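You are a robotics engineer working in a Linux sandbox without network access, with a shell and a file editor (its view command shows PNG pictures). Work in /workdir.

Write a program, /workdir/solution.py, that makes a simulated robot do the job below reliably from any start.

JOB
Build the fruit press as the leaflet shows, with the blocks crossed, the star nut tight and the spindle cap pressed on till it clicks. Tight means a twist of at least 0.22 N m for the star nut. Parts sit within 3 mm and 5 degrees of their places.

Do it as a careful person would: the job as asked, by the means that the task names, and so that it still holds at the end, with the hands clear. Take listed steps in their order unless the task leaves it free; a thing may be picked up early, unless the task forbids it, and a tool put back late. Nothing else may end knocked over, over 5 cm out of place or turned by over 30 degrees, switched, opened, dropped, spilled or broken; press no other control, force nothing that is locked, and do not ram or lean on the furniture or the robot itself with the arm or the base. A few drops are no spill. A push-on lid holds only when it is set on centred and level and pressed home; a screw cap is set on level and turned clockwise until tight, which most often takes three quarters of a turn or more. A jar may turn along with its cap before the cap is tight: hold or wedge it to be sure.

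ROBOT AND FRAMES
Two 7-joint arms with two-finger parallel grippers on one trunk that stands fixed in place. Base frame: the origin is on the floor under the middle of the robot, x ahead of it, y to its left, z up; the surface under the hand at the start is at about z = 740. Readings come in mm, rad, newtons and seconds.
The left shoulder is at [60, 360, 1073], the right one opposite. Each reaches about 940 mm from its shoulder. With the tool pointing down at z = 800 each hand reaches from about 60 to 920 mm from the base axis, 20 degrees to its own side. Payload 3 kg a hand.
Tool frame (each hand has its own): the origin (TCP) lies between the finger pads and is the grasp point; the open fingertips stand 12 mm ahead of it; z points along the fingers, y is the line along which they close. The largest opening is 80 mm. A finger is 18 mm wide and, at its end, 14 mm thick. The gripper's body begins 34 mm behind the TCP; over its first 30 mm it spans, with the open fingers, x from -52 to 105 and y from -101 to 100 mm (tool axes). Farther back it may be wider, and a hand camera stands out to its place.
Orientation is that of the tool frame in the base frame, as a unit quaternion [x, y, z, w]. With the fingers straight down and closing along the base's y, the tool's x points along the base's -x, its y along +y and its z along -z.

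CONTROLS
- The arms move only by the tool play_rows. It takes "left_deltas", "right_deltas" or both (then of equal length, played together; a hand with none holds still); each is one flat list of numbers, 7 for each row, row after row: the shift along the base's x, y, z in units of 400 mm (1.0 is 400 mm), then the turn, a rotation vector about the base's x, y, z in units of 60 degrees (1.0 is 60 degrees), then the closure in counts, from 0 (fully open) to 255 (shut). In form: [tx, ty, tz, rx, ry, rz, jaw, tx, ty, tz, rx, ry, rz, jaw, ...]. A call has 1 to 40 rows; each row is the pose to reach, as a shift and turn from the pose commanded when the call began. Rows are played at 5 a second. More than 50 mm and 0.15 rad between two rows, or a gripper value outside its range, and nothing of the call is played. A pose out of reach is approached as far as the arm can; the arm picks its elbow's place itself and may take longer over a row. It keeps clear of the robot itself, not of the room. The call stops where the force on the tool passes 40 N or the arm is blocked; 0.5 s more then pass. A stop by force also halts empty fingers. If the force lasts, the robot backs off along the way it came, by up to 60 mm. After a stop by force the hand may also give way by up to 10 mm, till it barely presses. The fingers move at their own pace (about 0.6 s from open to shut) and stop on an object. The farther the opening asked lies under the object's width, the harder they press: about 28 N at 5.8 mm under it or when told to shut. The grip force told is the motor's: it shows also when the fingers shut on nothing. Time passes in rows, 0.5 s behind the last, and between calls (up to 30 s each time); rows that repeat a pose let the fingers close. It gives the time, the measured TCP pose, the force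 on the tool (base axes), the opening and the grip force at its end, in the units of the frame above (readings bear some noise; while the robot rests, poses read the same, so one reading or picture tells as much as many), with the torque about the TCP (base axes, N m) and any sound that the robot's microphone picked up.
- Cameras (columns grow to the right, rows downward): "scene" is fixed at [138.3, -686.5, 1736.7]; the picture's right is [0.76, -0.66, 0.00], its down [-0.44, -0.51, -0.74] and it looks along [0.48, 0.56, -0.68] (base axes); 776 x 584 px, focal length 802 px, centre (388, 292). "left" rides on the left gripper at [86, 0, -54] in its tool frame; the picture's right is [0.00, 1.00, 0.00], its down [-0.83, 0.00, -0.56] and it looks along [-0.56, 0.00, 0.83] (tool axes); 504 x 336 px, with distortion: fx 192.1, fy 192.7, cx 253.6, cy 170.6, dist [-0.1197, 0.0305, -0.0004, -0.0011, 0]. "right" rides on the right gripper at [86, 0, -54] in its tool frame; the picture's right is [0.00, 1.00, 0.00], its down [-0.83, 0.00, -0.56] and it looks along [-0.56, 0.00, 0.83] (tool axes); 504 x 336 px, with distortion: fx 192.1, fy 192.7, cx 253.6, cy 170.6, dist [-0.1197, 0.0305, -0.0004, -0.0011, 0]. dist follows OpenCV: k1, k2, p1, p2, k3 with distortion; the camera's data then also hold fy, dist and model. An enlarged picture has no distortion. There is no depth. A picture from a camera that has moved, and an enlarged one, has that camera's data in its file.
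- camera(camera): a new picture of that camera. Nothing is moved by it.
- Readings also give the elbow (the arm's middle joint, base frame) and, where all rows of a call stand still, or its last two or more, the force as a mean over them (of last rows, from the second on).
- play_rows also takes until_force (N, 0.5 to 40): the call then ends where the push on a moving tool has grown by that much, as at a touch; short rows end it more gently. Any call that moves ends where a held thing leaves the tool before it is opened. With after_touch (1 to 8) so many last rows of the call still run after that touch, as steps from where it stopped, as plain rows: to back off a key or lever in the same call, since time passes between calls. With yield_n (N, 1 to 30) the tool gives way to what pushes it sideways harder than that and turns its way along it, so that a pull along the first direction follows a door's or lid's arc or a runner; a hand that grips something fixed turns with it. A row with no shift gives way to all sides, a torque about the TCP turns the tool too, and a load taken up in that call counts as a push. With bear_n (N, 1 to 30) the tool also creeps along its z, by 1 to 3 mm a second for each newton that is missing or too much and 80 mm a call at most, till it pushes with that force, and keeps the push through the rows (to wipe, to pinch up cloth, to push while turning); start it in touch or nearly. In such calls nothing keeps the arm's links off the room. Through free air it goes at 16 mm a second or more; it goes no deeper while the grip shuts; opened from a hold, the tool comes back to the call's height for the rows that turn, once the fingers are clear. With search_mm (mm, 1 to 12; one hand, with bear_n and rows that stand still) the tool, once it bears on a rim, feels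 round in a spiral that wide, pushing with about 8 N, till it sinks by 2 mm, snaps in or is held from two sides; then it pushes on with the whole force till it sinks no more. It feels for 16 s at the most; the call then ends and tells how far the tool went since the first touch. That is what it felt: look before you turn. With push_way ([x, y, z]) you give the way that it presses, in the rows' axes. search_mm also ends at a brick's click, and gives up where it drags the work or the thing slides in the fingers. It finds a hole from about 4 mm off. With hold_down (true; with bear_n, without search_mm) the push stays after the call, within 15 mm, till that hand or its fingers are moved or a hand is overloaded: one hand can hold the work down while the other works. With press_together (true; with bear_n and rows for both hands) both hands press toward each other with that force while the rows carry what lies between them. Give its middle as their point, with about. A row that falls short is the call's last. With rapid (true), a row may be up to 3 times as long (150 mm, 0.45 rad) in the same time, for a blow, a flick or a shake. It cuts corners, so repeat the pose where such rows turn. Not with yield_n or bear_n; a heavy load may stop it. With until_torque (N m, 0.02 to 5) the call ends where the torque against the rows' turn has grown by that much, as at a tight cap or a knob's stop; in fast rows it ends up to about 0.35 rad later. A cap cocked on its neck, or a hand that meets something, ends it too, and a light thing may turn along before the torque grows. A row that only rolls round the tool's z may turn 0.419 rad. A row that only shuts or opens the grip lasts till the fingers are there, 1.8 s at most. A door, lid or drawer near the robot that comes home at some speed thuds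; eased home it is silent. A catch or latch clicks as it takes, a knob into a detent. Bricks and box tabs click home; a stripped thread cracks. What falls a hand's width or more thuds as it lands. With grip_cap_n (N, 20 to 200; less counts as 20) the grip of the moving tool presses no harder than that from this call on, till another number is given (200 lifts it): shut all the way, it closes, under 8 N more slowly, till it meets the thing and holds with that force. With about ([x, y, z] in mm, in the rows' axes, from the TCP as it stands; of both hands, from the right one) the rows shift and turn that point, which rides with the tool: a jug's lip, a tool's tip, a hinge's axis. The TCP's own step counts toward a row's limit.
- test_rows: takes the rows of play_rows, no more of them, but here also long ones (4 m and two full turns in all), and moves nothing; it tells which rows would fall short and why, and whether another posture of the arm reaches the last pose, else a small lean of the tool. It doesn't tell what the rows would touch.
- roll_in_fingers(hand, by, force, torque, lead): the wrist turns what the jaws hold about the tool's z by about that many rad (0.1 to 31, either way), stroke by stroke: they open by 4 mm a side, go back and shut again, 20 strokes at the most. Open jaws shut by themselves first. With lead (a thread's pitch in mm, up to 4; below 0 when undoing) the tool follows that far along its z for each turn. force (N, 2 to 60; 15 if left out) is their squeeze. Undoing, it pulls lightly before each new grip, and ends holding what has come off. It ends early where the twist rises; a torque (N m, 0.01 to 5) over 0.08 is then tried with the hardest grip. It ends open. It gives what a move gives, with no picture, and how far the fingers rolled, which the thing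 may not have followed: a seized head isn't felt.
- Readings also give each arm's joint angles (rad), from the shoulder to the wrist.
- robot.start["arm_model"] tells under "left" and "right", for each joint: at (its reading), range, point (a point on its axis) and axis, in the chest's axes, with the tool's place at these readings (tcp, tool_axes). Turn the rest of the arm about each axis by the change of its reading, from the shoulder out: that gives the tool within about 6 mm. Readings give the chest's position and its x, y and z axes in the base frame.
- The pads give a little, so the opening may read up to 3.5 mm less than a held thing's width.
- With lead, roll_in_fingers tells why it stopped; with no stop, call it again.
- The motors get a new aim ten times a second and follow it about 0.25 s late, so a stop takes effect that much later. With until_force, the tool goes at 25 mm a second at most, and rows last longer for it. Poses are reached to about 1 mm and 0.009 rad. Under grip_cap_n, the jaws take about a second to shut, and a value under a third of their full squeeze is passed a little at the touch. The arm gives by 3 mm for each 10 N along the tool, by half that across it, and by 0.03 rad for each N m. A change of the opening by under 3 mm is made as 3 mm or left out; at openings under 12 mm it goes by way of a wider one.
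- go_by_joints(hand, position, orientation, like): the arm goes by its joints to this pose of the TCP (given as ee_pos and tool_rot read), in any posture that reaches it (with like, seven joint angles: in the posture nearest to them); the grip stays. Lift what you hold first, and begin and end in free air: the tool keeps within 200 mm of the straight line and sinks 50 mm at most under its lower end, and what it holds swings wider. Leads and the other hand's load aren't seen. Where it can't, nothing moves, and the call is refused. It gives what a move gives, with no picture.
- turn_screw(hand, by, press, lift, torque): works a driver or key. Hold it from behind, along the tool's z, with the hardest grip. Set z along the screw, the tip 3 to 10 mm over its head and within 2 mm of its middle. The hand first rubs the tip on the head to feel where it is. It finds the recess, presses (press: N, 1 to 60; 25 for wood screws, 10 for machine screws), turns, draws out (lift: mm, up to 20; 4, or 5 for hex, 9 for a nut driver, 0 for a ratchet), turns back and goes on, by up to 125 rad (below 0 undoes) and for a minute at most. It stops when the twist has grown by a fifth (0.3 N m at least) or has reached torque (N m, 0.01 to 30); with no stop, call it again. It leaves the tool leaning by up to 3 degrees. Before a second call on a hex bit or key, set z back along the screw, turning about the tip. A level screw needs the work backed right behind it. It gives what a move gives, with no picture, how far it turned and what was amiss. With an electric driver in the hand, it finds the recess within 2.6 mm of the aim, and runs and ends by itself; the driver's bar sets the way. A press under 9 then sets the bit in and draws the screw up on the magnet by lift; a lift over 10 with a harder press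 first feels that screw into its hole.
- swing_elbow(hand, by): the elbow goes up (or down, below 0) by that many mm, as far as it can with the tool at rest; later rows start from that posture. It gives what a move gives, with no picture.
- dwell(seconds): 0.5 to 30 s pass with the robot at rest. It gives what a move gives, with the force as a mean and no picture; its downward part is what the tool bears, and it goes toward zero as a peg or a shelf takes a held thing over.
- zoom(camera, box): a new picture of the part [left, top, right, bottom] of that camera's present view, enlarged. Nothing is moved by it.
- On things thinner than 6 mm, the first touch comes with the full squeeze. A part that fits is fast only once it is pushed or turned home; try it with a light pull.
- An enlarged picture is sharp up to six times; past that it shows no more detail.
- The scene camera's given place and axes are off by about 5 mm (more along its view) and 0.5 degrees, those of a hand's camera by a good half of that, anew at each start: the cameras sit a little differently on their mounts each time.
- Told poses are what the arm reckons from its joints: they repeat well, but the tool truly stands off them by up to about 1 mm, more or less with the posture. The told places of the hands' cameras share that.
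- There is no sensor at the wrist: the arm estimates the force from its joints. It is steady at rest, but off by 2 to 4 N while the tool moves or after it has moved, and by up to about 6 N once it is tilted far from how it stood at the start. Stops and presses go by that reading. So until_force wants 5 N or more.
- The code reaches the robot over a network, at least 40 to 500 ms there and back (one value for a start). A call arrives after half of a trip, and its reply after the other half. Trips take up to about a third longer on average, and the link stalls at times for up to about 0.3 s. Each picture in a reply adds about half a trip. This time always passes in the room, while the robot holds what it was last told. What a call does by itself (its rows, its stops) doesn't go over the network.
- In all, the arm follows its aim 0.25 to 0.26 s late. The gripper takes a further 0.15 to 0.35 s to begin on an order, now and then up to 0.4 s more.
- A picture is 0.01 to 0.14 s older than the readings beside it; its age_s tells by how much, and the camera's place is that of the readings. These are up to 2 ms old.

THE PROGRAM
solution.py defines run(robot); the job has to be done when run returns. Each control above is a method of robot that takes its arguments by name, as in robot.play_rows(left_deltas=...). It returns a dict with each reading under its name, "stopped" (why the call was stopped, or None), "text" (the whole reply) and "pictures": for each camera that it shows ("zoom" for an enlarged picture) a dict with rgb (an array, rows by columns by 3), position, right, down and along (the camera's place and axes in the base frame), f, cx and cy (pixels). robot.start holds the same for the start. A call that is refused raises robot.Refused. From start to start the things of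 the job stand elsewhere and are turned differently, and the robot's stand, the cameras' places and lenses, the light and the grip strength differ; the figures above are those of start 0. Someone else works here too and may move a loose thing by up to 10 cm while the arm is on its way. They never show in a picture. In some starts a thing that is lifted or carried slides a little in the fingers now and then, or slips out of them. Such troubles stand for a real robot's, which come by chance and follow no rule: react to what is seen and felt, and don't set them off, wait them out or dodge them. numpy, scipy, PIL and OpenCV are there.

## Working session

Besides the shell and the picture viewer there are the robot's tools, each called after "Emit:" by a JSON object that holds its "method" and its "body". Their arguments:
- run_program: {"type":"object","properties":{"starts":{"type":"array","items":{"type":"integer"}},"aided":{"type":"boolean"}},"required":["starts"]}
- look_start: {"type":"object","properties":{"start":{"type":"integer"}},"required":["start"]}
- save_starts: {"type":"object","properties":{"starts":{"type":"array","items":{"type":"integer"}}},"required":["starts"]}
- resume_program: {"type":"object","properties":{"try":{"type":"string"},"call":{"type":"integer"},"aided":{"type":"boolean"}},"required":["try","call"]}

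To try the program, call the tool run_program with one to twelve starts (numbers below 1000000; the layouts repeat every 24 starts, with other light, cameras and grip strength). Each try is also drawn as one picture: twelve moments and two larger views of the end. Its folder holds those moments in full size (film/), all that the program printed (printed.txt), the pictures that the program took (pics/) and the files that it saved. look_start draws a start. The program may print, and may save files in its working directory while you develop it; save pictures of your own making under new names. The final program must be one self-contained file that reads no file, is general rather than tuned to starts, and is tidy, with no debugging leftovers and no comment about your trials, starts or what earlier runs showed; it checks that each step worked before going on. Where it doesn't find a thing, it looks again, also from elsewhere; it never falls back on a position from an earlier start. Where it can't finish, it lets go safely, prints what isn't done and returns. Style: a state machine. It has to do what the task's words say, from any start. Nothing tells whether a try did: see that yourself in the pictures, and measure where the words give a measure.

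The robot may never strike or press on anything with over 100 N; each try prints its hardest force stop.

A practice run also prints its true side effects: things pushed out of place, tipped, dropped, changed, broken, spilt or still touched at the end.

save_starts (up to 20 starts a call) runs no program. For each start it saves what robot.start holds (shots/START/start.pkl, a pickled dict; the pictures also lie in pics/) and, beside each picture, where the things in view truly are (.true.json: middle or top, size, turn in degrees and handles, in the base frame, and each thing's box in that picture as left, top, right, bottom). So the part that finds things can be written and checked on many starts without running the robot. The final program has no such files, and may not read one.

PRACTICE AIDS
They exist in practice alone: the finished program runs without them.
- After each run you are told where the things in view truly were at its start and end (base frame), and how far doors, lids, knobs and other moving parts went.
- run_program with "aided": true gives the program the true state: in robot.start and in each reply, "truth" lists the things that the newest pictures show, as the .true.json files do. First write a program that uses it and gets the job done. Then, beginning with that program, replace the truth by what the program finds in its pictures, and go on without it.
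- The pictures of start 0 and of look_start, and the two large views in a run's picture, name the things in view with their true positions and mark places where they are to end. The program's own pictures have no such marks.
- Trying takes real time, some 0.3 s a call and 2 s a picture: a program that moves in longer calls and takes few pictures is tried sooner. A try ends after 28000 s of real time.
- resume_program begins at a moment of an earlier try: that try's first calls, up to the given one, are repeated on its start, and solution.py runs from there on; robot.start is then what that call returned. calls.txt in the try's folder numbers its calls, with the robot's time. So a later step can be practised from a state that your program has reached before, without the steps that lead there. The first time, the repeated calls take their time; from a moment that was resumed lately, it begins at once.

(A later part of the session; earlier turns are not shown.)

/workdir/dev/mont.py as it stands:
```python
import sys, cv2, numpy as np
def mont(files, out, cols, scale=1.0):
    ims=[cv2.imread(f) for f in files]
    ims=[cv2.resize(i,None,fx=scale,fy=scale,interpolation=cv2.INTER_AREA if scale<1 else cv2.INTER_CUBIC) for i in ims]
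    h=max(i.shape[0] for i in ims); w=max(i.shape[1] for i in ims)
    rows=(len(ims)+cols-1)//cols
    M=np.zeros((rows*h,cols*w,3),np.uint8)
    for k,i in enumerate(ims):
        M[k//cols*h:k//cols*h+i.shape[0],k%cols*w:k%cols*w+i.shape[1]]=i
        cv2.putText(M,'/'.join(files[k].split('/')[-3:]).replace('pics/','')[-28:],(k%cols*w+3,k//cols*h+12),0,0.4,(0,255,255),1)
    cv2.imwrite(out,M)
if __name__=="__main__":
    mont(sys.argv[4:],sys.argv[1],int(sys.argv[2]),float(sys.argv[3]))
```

View /workdir/dev/m.png

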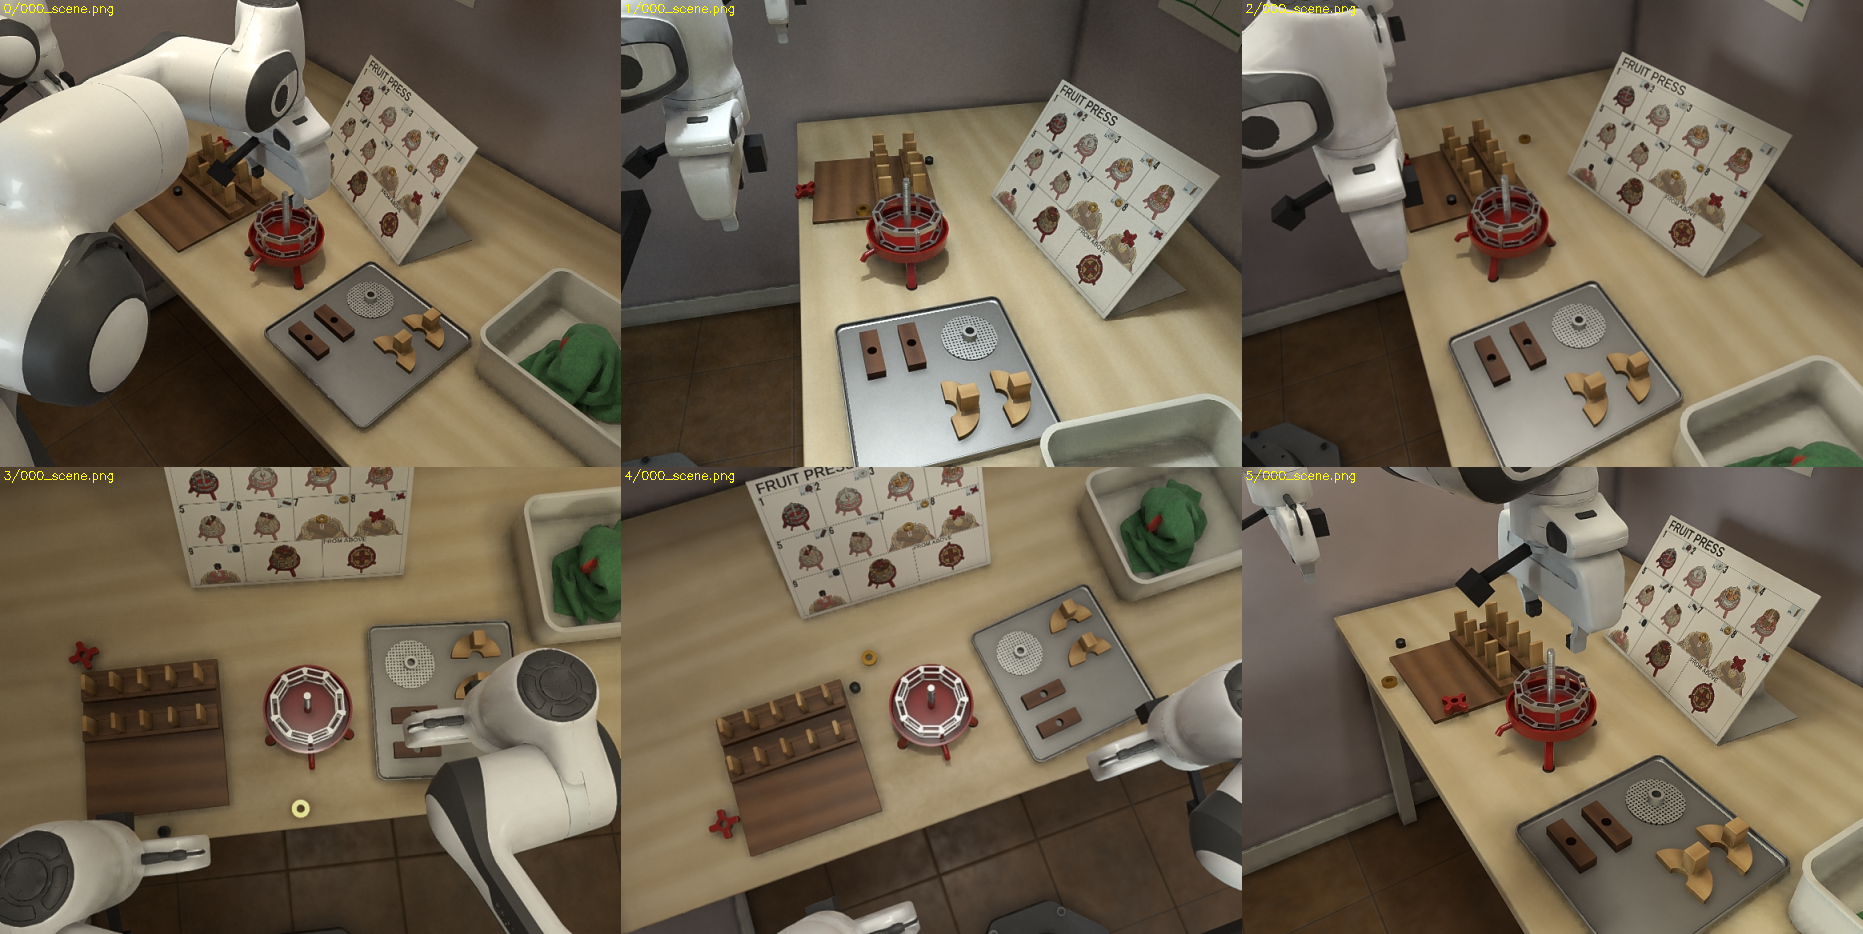

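View /workdir/dev/m2.png

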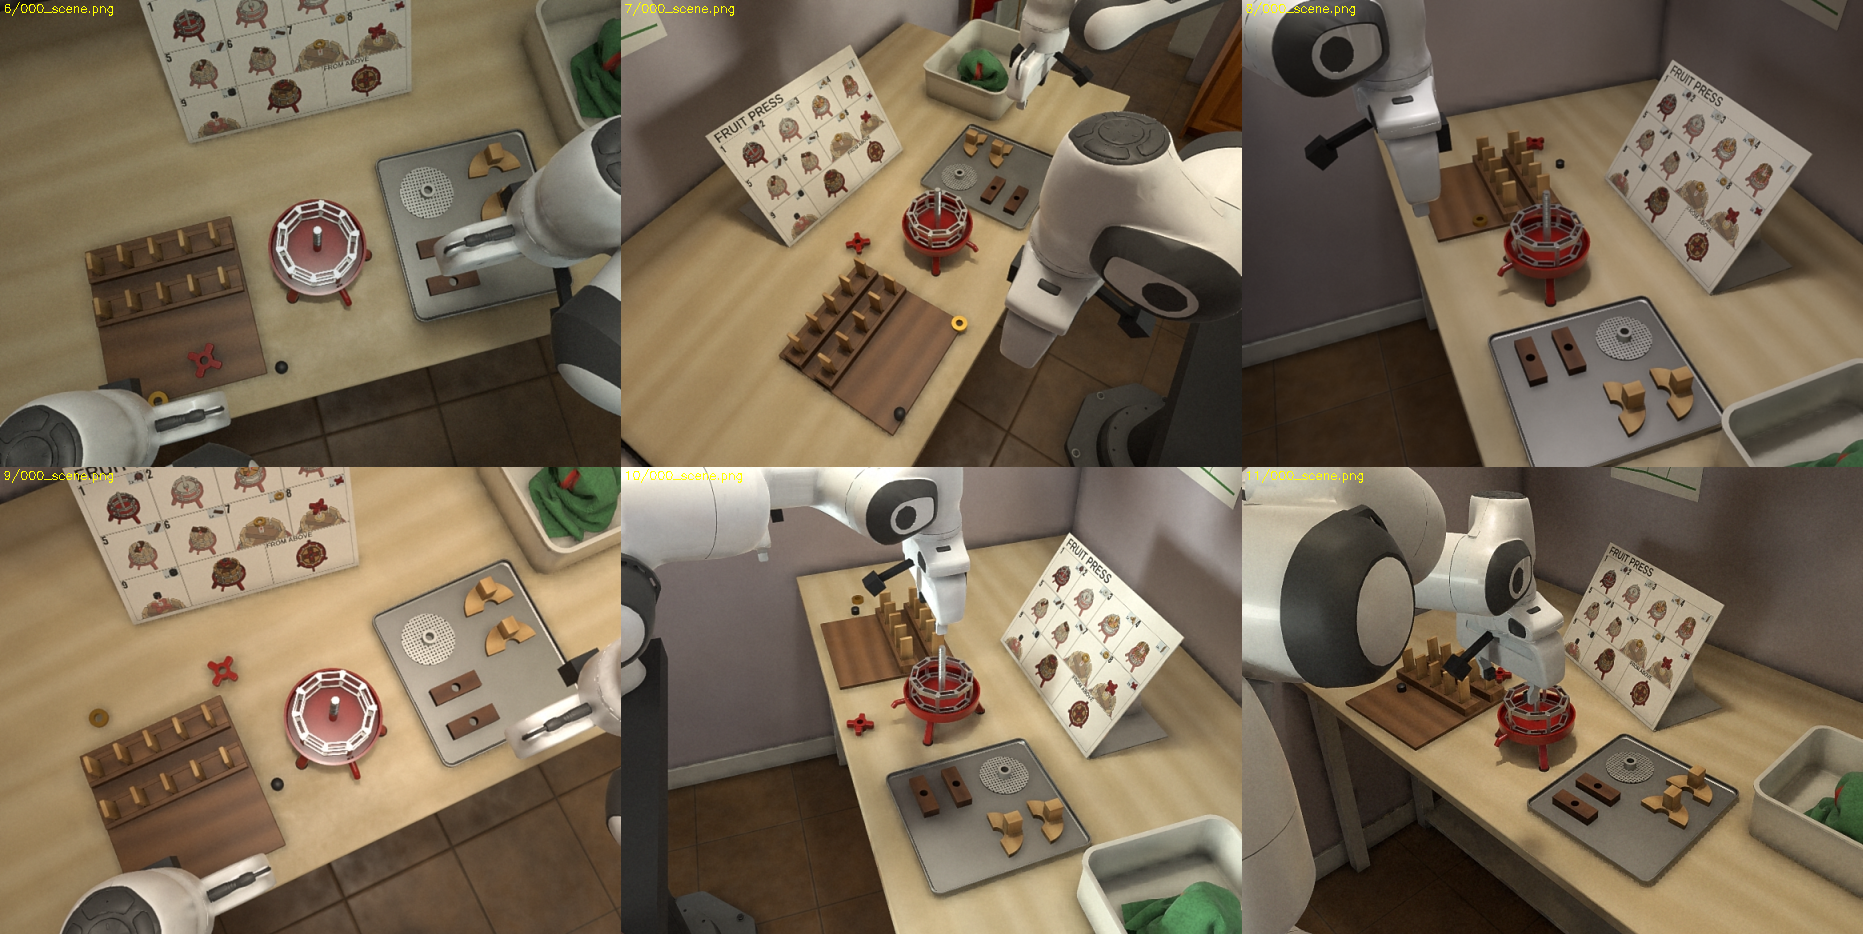

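```bash
cd /workdir; cat > solution.py <<'EOF'
def run(robot):
    # start 4: leaflet tiles
    for y in (0,55,110):
        for x in (150,225,300,375):
            r = robot.zoom(camera="scene", box=[x,y,x+129,y+97])
    for box in ([320,225,470,385],[95,410,165,480],[265,215,345,285],[470,130,650,260],[470,240,600,350],[100,250,330,400]):
        robot.zoom(camera="scene", box=box)
EOF
```

```text
(no output)
```

Emit:
{"method": "run_program", "body": {"starts": [4]}}

```text
start 4: the program ran to its end; ended at 6 s after 18 calls; force stops 0; side effects: none; picture: runs/003_start4/film.png
truly, at the start (base frame, mm): fruit press frame middle [726.0, 108.0, 833.0], turned -92.0 degrees; press stave middle [820.0, 490.0, 790.0], turned 0.0 degrees; press stave middle [820.0, 440.0, 790.0], turned 0.0 degrees; press stave middle [820.0, 390.0, 790.0], turned 0.0 degrees; press stave middle [820.0, 340.0, 790.0], turned 0.0 degrees; press stave middle [820.0, 290.0, 790.0], turned 0.0 degrees; press stave middle [745.0, 490.0, 790.0], turned 0.0 degrees; press stave middle [745.0, 440.0, 790.0], turned 0.0 degrees; press stave middle [745.0, 390.0, 790.0], turned 0.0 degrees; press stave middle [745.0, 340.0, 790.0], turned 0.0 degrees; press stave middle [745.0, 290.0, 790.0], turned 0.0 degrees; drain plate middle [792.0, -105.0, 753.0], turned -84.0 degrees; half plate middle [834.0, -228.0, 767.0], turned -84.0 degrees; press block middle [692.0, -116.0, 753.0], turned -84.0 degrees; half plate middle [755.0, -236.0, 767.0], turned -84.0 degrees; press block middle [628.0, -123.0, 753.0], turned -84.0 degrees
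truly, at the end (base frame, mm): fruit press frame middle [726.0, 108.0, 833.0], turned -92.0 degrees; press stave middle [820.0, 490.0, 790.0], turned 0.0 degrees; press stave middle [820.0, 440.0, 790.0], turned 0.0 degrees; press stave middle [820.0, 390.0, 790.0], turned 0.0 degrees; press stave middle [820.0, 340.0, 790.0], turned 0.0 degrees; press stave middle [820.0, 290.0, 790.0], turned 0.0 degrees; press stave middle [745.0, 490.0, 790.0], turned 0.0 degrees; press stave middle [745.0, 440.0, 790.0], turned 0.0 degrees; press stave middle [745.0, 390.0, 790.0], turned 0.0 degrees; press stave middle [745.0, 340.0, 790.0], turned 0.0 degrees; press stave middle [745.0, 290.0, 790.0], turned 0.0 degrees; drain plate middle [792.0, -105.0, 753.0], turned -84.0 degrees; half plate middle [834.0, -228.0, 767.0], turned -84.0 degrees; press block middle [692.0, -116.0, 753.0], turned -84.0 degrees; half plate middle [755.0, -236.0, 767.0], turned -84.0 degrees; press block middle [628.0, -123.0, 753.0], turned -84.0 degrees
```

```bash
cd /workdir; cat > dev/stitch.py <<'EOF'
import json,cv2,numpy as np,glob
d='runs/003_start4/pics/'
c0=json.load(open(d+'000_scene.json'))
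S=6
M=np.zeros((240*S,776*S,3),np.uint8)
for k in range(1,13):
    c=json.load(open(d+f'{k:03d}_zoom.json')); im=cv2.imread(d+f'{k:03d}_zoom.png')
    a=c0['f']*S/c['f']
    A=np.array([[a,0,c0['cx']*S-a*c['cx']],[0,a,c0['cy']*S-a*c['cy']]])
    w=cv2.warpAffine(im,A,M.shape[1::-1]); m=cv2.erode(cv2.warpAffine(np.ones(im.shape[:2],np.uint8),A,M.shape[1::-1]),np.ones((5,5)))>0
    M[m]=w[m]
cv2.imwrite('dev/leaf.png',M[:, 140*S:510*S])
print(M.shape)
EOF
python3 dev/stitch.py
```

```text
(1440, 4656, 3)
```

View /workdir/dev/leaf.png

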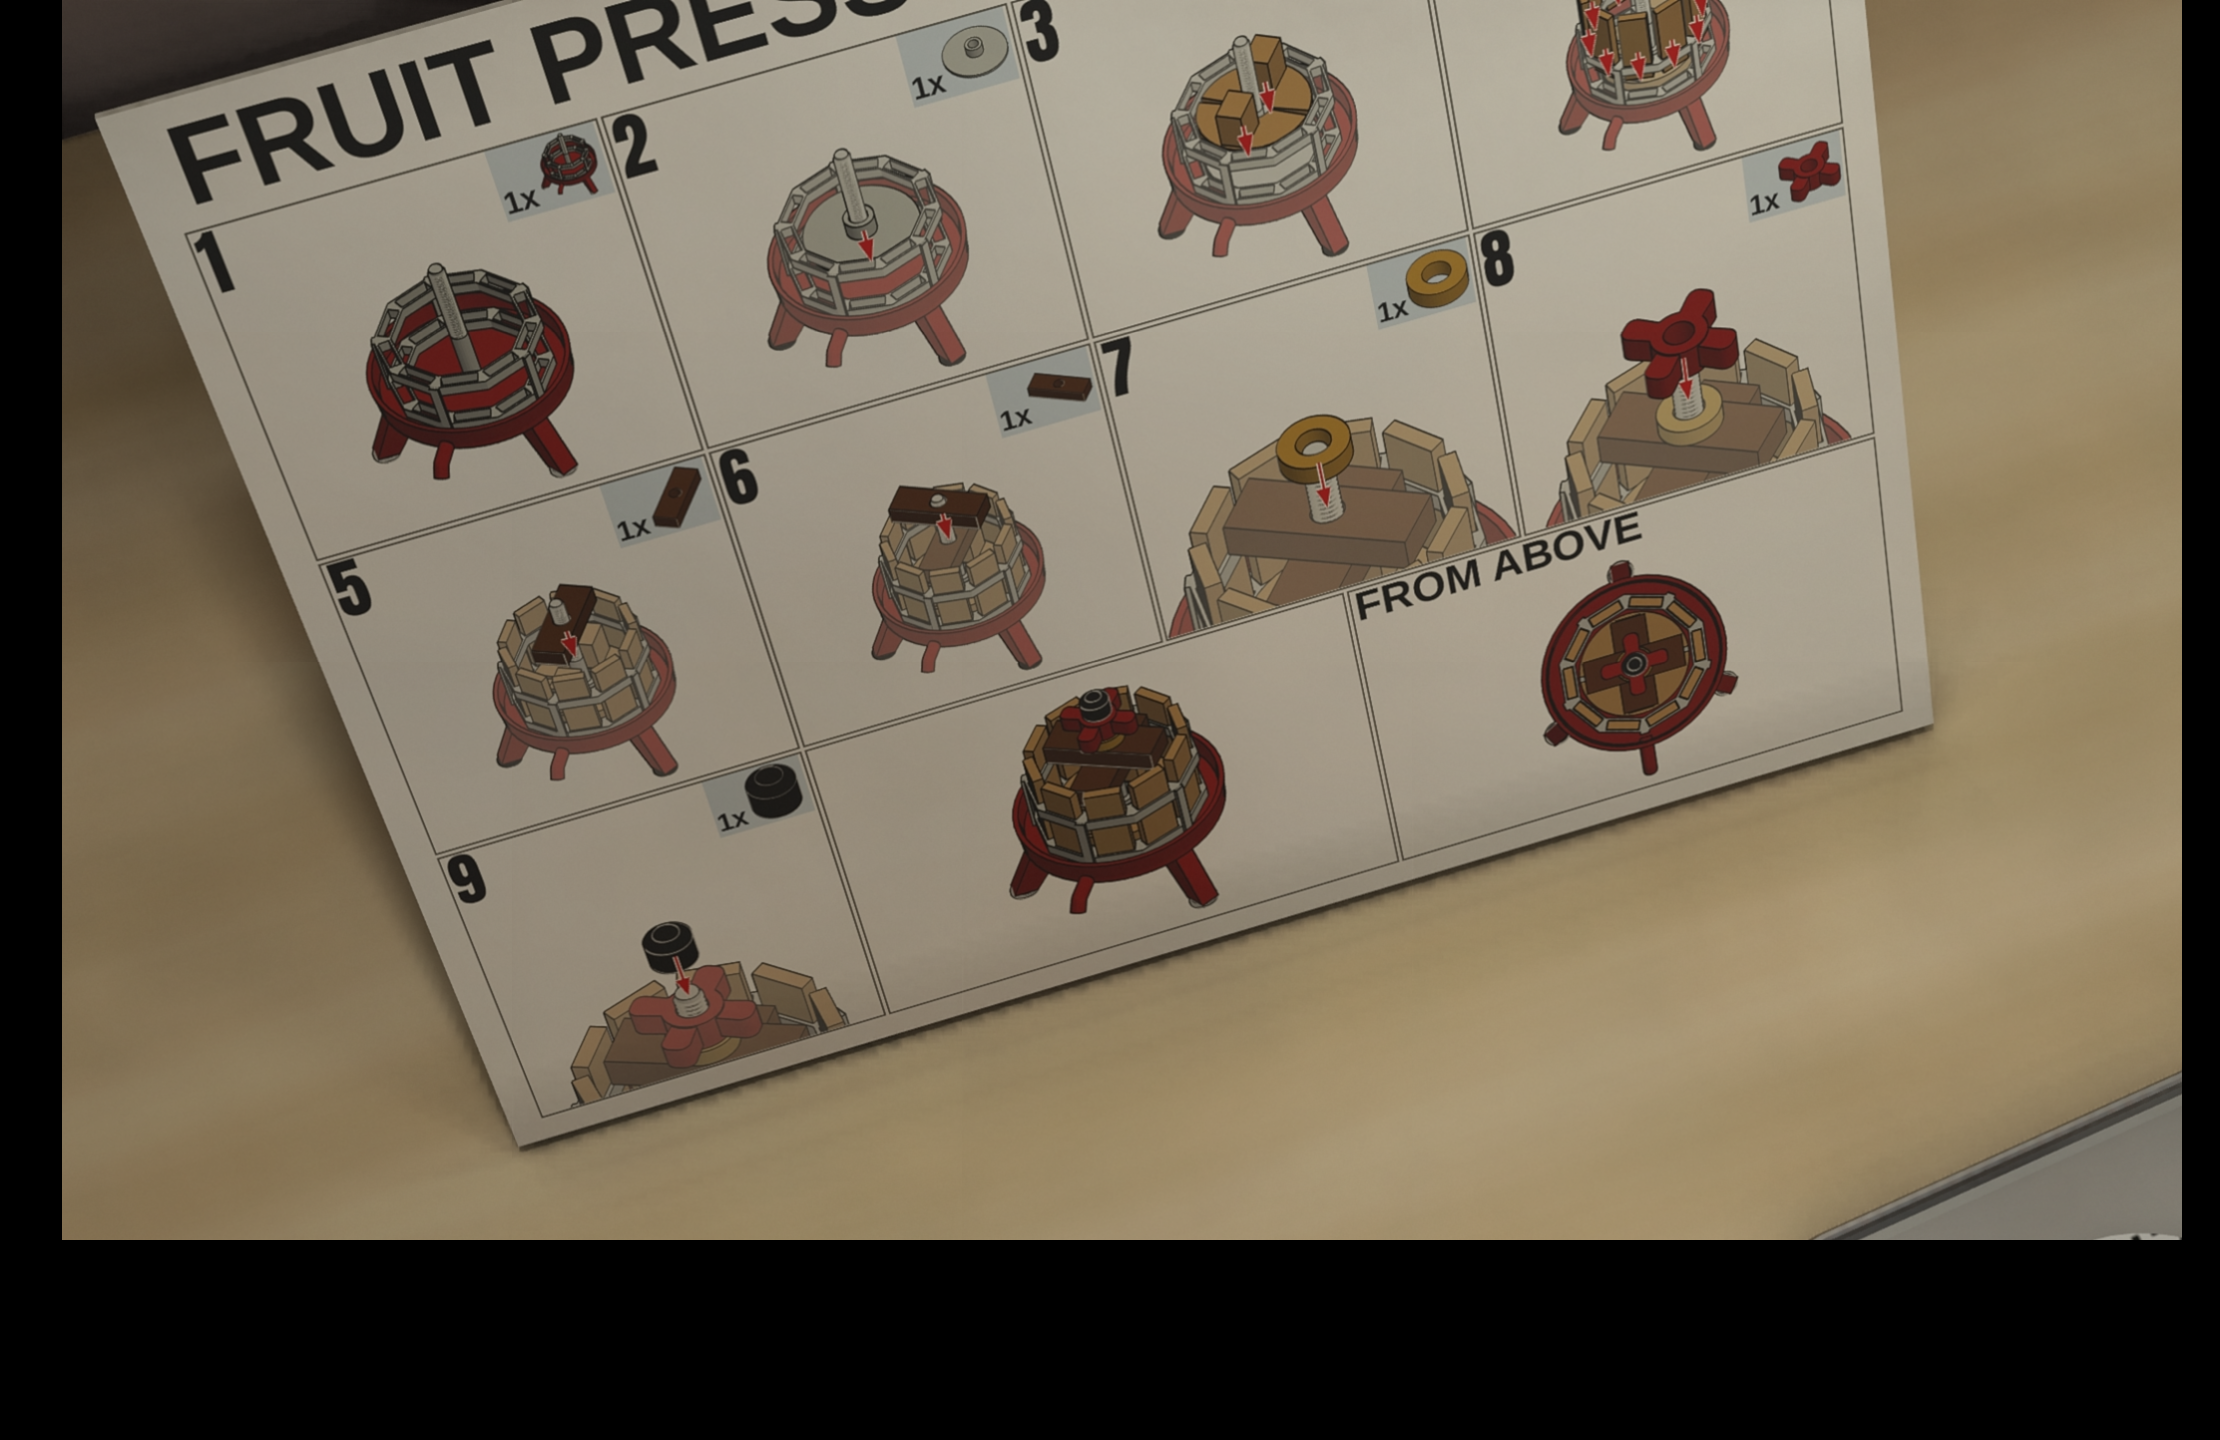

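```bash
cd /workdir; python3 dev/mont.py dev/m.png 2 1 runs/003_start4/pics/0{13,14,15,16,17,18}_zoom.png; cat runs/003_start4/calls.txt | head -5
```

```text
1 0.1 s zoom
2 0.5 s zoom
3 0.9 s zoom
4 1.2 s zoom
5 1.6 s zoom[ WARN:0@0.036] global loadsave.cpp:275 findDecoder imread_('runs/003_start4/pics/016_zoom.png'): can't open/read file: check file path/integrity
Traceback (most recent call last):
  File "/workdir/dev/mont.py", line 13, in <module>
    mont(sys.argv[4:],sys.argv[1],int(sys.argv[2]),float(sys.argv[3]))
    ~~~~^^^^^^^^^^^^^^^^^^^^^^^^^^^^^^^^^^^^^^^^^^^^^^^^^^^^^^^^^^^^^^
  File "/workdir/dev/mont.py", line 4, in mont
    ims=[cv2.resize(i,None,fx=scale,fy=scale,interpolation=cv2.INTER_AREA if scale<1 else cv2.INTER_CUBIC) for i in ims]
         ~~~~~~~~~~^^^^^^^^^^^^^^^^^^^^^^^^^^^^^^^^^^^^^^^^^^^^^^^^^^^^^^^^^^^^^^^^^^^^^^^^^^^^^^^^^^^^^^^
cv2.error: OpenCV(4.12.0) /io/opencv/modules/imgproc/src/resize.cpp:4208: error: (-215:Assertion failed) !ssize.empty() in function 'resize'
```

View /workdir/dev/m.png

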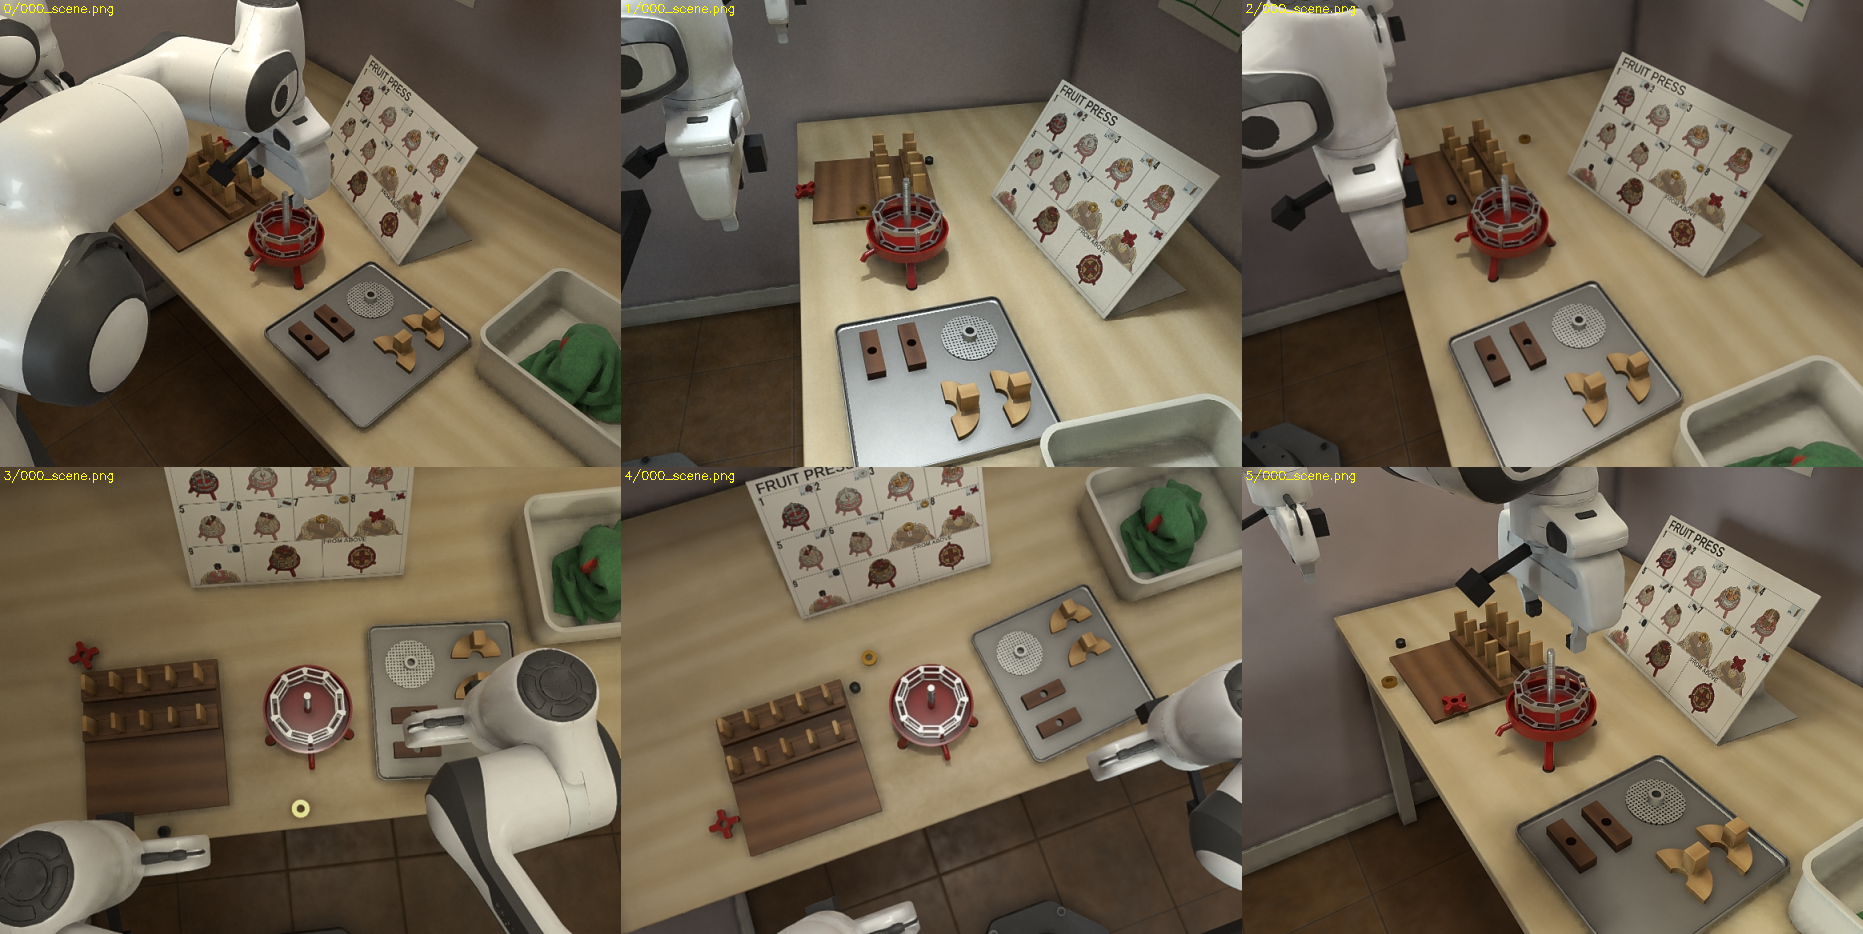

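```bash
cd /workdir; ls runs/003_start4/pics/; python3 dev/mont.py dev/m.png 2 1 $(ls runs/003_start4/pics/01[3-9]_zoom.png)
```

```text
000_left.json
000_left.png
000_right.json
000_right.png
000_scene.json
000_scene.png
001_zoom.json
001_zoom.png
002_zoom.json
002_zoom.png
003_zoom.json
003_zoom.png
004_zoom.json
004_zoom.png
005_zoom.json
005_zoom.png
006_zoom.json
006_zoom.png
007_zoom.json
007_zoom.png
008_zoom.json
008_zoom.png
009_zoom.json
009_zoom.png
010_zoom.json
010_zoom.png
011_zoom.json
011_zoom.png
012_zoom.json
012_zoom.png
013_zoom.json
013_zoom.png
014_zoom.json
014_zoom.png
015_zoom.json
015_zoom.png
017_zoom.json
017_zoom.png
018_zoom.json
018_zoom.png
019_zoom.json
019_zoom.png
```

View /workdir/dev/m.png

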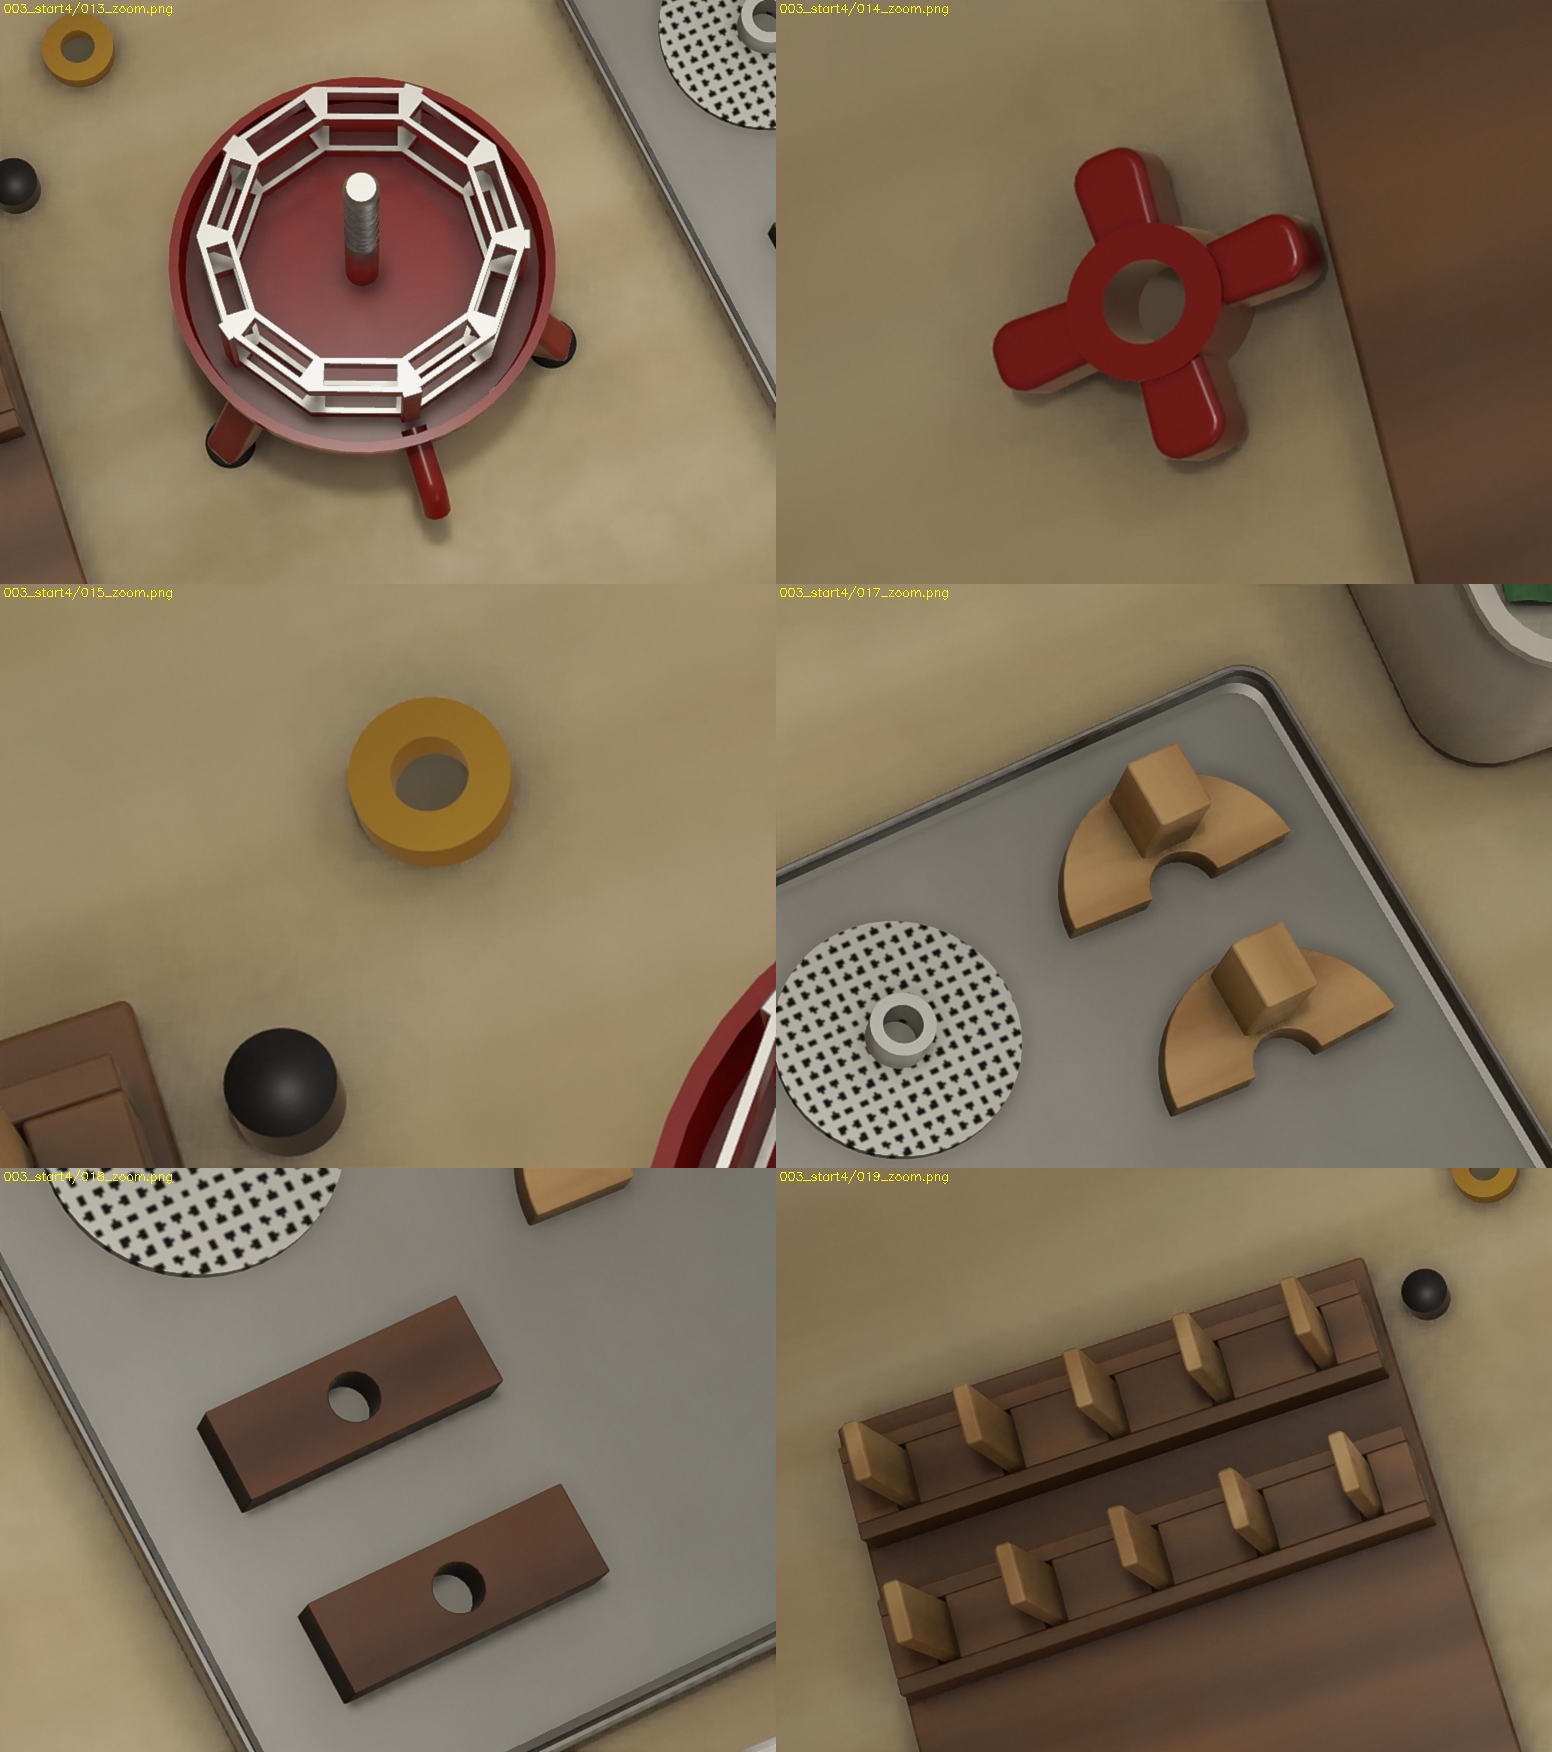

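```bash
cd /workdir; cat > dev/base.py <<'EOF'
import numpy as np, cv2, pickle, time
from scipy.spatial.transform import Rotation as Rot
def Rz(a): return Rot.from_rotvec([0,0,a]).as_matrix()
def Ry(a): return Rot.from_rotvec([0,a,0]).as_matrix()
def Rx(a): return Rot.from_rotvec([a,0,0]).as_matrix()
DOWN=np.diag([-1.,1,-1])
def down(yaw=0,tilt=0,roll=0): return Rz(np.radians(yaw))@DOWN@Ry(np.radians(tilt))@Rx(np.radians(roll))
class Arm:
    def __init__(s,robot,name):
        s.r=robot;s.n=name;s.read(robot.start);s.cp=s.p.copy();s.cR=s.R.copy();s.jaw=0
    def read(s,r):
        s.last=r
        s.p=np.array(r[s.n+'_ee_pos']);s.R=Rot.from_quat(r[s.n+'_tool_rot']).as_matrix()
    def rows(s,p,R,jaw,step=40,ang=0.14,hold=0):
        d=np.array(p,float)-s.cp; w=Rot.from_matrix(R@s.cR.T).as_rotvec()
        n=max(1,int(np.ceil(max(np.linalg.norm(d)/step,np.linalg.norm(w)/ang))))
        out=[]
        for k in list(range(1,n+1))+[n]*hold:
            out+=list(d*k/n/400)+list(w*k/n/(np.pi/3))+[jaw]
        return [float(x) for x in out]
    def move(s,p=None,R=None,jaw=None,step=40,ang=0.14,hold=0,quiet=False,**kw):
        p=s.cp if p is None else np.array(p,float);R=s.cR if R is None else R
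        if jaw is not None:s.jaw=jaw
        t=time.time()
        r=s.r.play_rows(**{s.n+'_deltas':s.rows(p,R,s.jaw,step,ang,hold)},**kw)
        s.read(r)
        e=s.p-p; ew=Rot.from_matrix(s.R@R.T).as_rotvec()
        if not quiet: print(s.n,'->',np.round(p,1),'err',np.round(e,2),np.round(ew,4),'F',r[s.n+'_contact_force'],'w',r[s.n+'_grip_width'],r['stopped'],'q',r[s.n+'_joint angles'],'t',r['t'],'real %.1f'%(time.time()-t),list(r.get('pictures',{})))
        if r['stopped']: s.cp=s.p.copy();s.cR=s.R.copy()
        else: s.cp=p.copy();s.cR=R.copy()
        return r
def proj(c,P):
    d=np.asarray(P,float)-c['position'];z=d@c['along'];x=d@c['right']/z;y=d@c['down']/z
    if 'dist' in c:
        k1,k2,p1,p2,k3=c['dist'];r2=x*x+y*y;g=1+k1*r2+k2*r2*r2+k3*r2**3
        x,y=x*g+2*p1*x*y+p2*(r2+2*x*x),y*g+p1*(r2+2*y*y)+2*p2*x*y
    return np.stack([c['f']*x+c['cx'],c.get('fy',c['f'])*y+c['cy']],-1)
EOF
cat > dev/e1.py <<'EOF'
def run(robot):
    L=Arm(robot,'left');Rr=Arm(robot,'right')
    F=np.array([726,108,840.])
    log=[]
    def shot(a,P,half,tag):
        t=time.time()
        c=robot.camera(camera=a.n); pc=c['pictures'][a.n]
        u,v=proj(pc,P)
        z=robot.zoom(camera=a.n,box=[int(u-half*1.5),int(v-half),int(u+half*1.5),int(v+half)])
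        log.append((tag,a.n,a.p.copy(),a.R.copy(),pc,z['pictures']['zoom']))
        print(tag,z['text'],z['pictures']['zoom']['rgb'].shape,'real',time.time()-t)
    Rr.move([550,-250,1050],down(0))
    r=L.move([726,108,1000],down(0)); print(r['text']); print(r.keys())
    shot(L,F,80,'a')
    L.move([800,108,1000],down(0,-30))
    shot(L,F,80,'b')
    L.move([726,108,1000],down(-80))
    shot(L,F,80,'c')
    L.move([726,108,1000],down(80))
    shot(L,F,80,'d')
    L.move([690,108,960],down(0,20))
    shot(L,F,80,'e')
    pickle.dump(log,open('log.pkl','wb'))
    import os; print(os.getcwd(),os.listdir('.'))
EOF
cat dev/base.py dev/e1.py > solution.py
```

```text
(no output)
```

Emit:
{"method": "run_program", "body": {"starts": [4], "aided": true}}

```text
start 4: the program crashed; ended at 7 s after 7 calls; force stops 0; side effects: none; picture: runs/004_start4/film.png
truly, at the start (base frame, mm): fruit press frame middle [726.0, 108.0, 833.0], turned -92.0 degrees; press stave middle [820.0, 490.0, 790.0], turned 0.0 degrees; press stave middle [820.0, 440.0, 790.0], turned 0.0 degrees; press stave middle [820.0, 390.0, 790.0], turned 0.0 degrees; press stave middle [820.0, 340.0, 790.0], turned 0.0 degrees; press stave middle [820.0, 290.0, 790.0], turned 0.0 degrees; press stave middle [745.0, 490.0, 790.0], turned 0.0 degrees; press stave middle [745.0, 440.0, 790.0], turned 0.0 degrees; press stave middle [745.0, 390.0, 790.0], turned 0.0 degrees; press stave middle [745.0, 340.0, 790.0], turned 0.0 degrees; press stave middle [745.0, 290.0, 790.0], turned 0.0 degrees; drain plate middle [792.0, -105.0, 753.0], turned -84.0 degrees; half plate middle [834.0, -228.0, 767.0], turned -84.0 degrees; press block middle [692.0, -116.0, 753.0], turned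 -84.0 degrees; half plate middle [755.0, -236.0, 767.0], turned -84.0 degrees; press block middle [628.0, -123.0, 753.0], turned -84.0 degrees
truly, at the end (base frame, mm): fruit press frame middle [661.0, 147.0, 833.0], turned -93.0 degrees; press stave middle [820.0, 490.0, 790.0], turned 0.0 degrees; press stave middle [820.0, 440.0, 790.0], turned 0.0 degrees; press stave middle [820.0, 390.0, 790.0], turned 0.0 degrees; press stave middle [820.0, 340.0, 790.0], turned 0.0 degrees; press stave middle [820.0, 290.0, 790.0], turned 0.0 degrees; press stave middle [745.0, 490.0, 790.0], turned 0.0 degrees; press stave middle [745.0, 440.0, 790.0], turned 0.0 degrees; press stave middle [745.0, 390.0, 790.0], turned 0.0 degrees; press stave middle [745.0, 340.0, 790.0], turned 0.0 degrees; press stave middle [745.0, 290.0, 790.0], turned 0.0 degrees; drain plate middle [792.0, -105.0, 753.0], turned -84.0 degrees; half plate middle [834.0, -228.0, 767.0], turned -84.0 degrees; press block middle [692.0, -116.0, 753.0], turned -84.0 degrees; half plate middle [755.0, -236.0, 767.0], turned -84.0 degrees; press block middle [628.0, -123.0, 753.0], turned -84.0 degrees
 [ 0.1 -0.1  0.5] [0.002 0.002 0.002] F [1.5, 0.6, -2.2] w 80.0 None q [0.253, -0.11, -0.033, 2.253, -0.002, 0.998, 0.22] t 1.4 real 1.5 []
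left -> [ 726.  108. 1000.] err [0.5 0.  0.4] [0.002 0.002 0.   ] F [0.8, 0.2, 0.4] w 80.0 None q [0.23, 0.585, 0.173, 1.421, -0.105, 1.148, 0.419] t 4.2 real 2.5 []
t: 4.2
left_ee_pos: [726.5, 108.0, 1000.4]
left_tool_rot: [0.0, 1.0, 0.001, -0.001]
left_contact_force: [0.8, 0.2, 0.4]
left_ft_torque: [-0.09, 0.08, 0.01]
left_grip_width: 80.0
left_grip_force: 0.0
left_joint angles: [0.23, 0.585, 0.173, 1.421, -0.105, 1.148, 0.419]
left_elbow: [293.2, 290.8, 1291.0]
right_ee_pos: [549.7, -250.2, 1050.8]
right_tool_rot: [0.0, 1.0, 0.0, 0.001]
right_contact_force: [0.9, 2.3, -0.4]
right_ft_torque: [-0.34, 0.22, -0.12]
right_grip_width: 80.0
right_grip_force: 0.2
right_joint angles: [0.253, -0.112, -0.031, 2.255, -0.005, 0.997, 0.223]
right_elbow: [106.1, -351.0, 1396.0]
left joints allow a turn about the tool's z of: [4.363, -1.745]
chest position: [-0.2, 0.0, 1072.9]
chest axes: [[1.0, -0.0001, 0.0003], [0.0001, 1.0, -0.0001], [-0.0003, 0.0001, 1.0]]
dict_keys(['stopped', 'text', 't', 'left_ee_pos', 'left_tool_rot', 'left_contact_force', 'left_ft_torque', 'left_grip_width', 'left_grip_force', 'left_joint angles', 'left_elbow', 'right_ee_pos', 'right_tool_rot', 'right_contact_force', 'right_ft_torque', 'right_grip_width', 'right_grip_force', 'right_joint angles', 'right_elbow', "left joints allow a turn about the tool's z of", 'chest position', 'chest axes', 'truth', 'pictures'])
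a 1.92 times; it has an f, cx and cy of its own (332, 504, 3) real 2.0211429595947266
left -> [ 800.  108. 1000.] err [-0.2  0.1  0.8] [ 0.0014 -0.0028  0.0025] F [1.6, 1.7, -0.3] w 80.0 None q [0.325, 0.586, 0.016, 1.58, -0.374, 0.504, 0.623] t 6.5 real 1.6 []
Traceback (most recent call last):
  File "solution.py", line 53, in run
    shot(L,F,80,'b')
    ~~~~^^^^^^^^^^^^
  File "solution.py", line 46, in shot
    z=robot.zoom(camera=a.n,box=[int(u-half*1.5),int(v-half),int(u+half*1.5),int(v+half)])
Refused: -150 is not a number from 0 to 336
```

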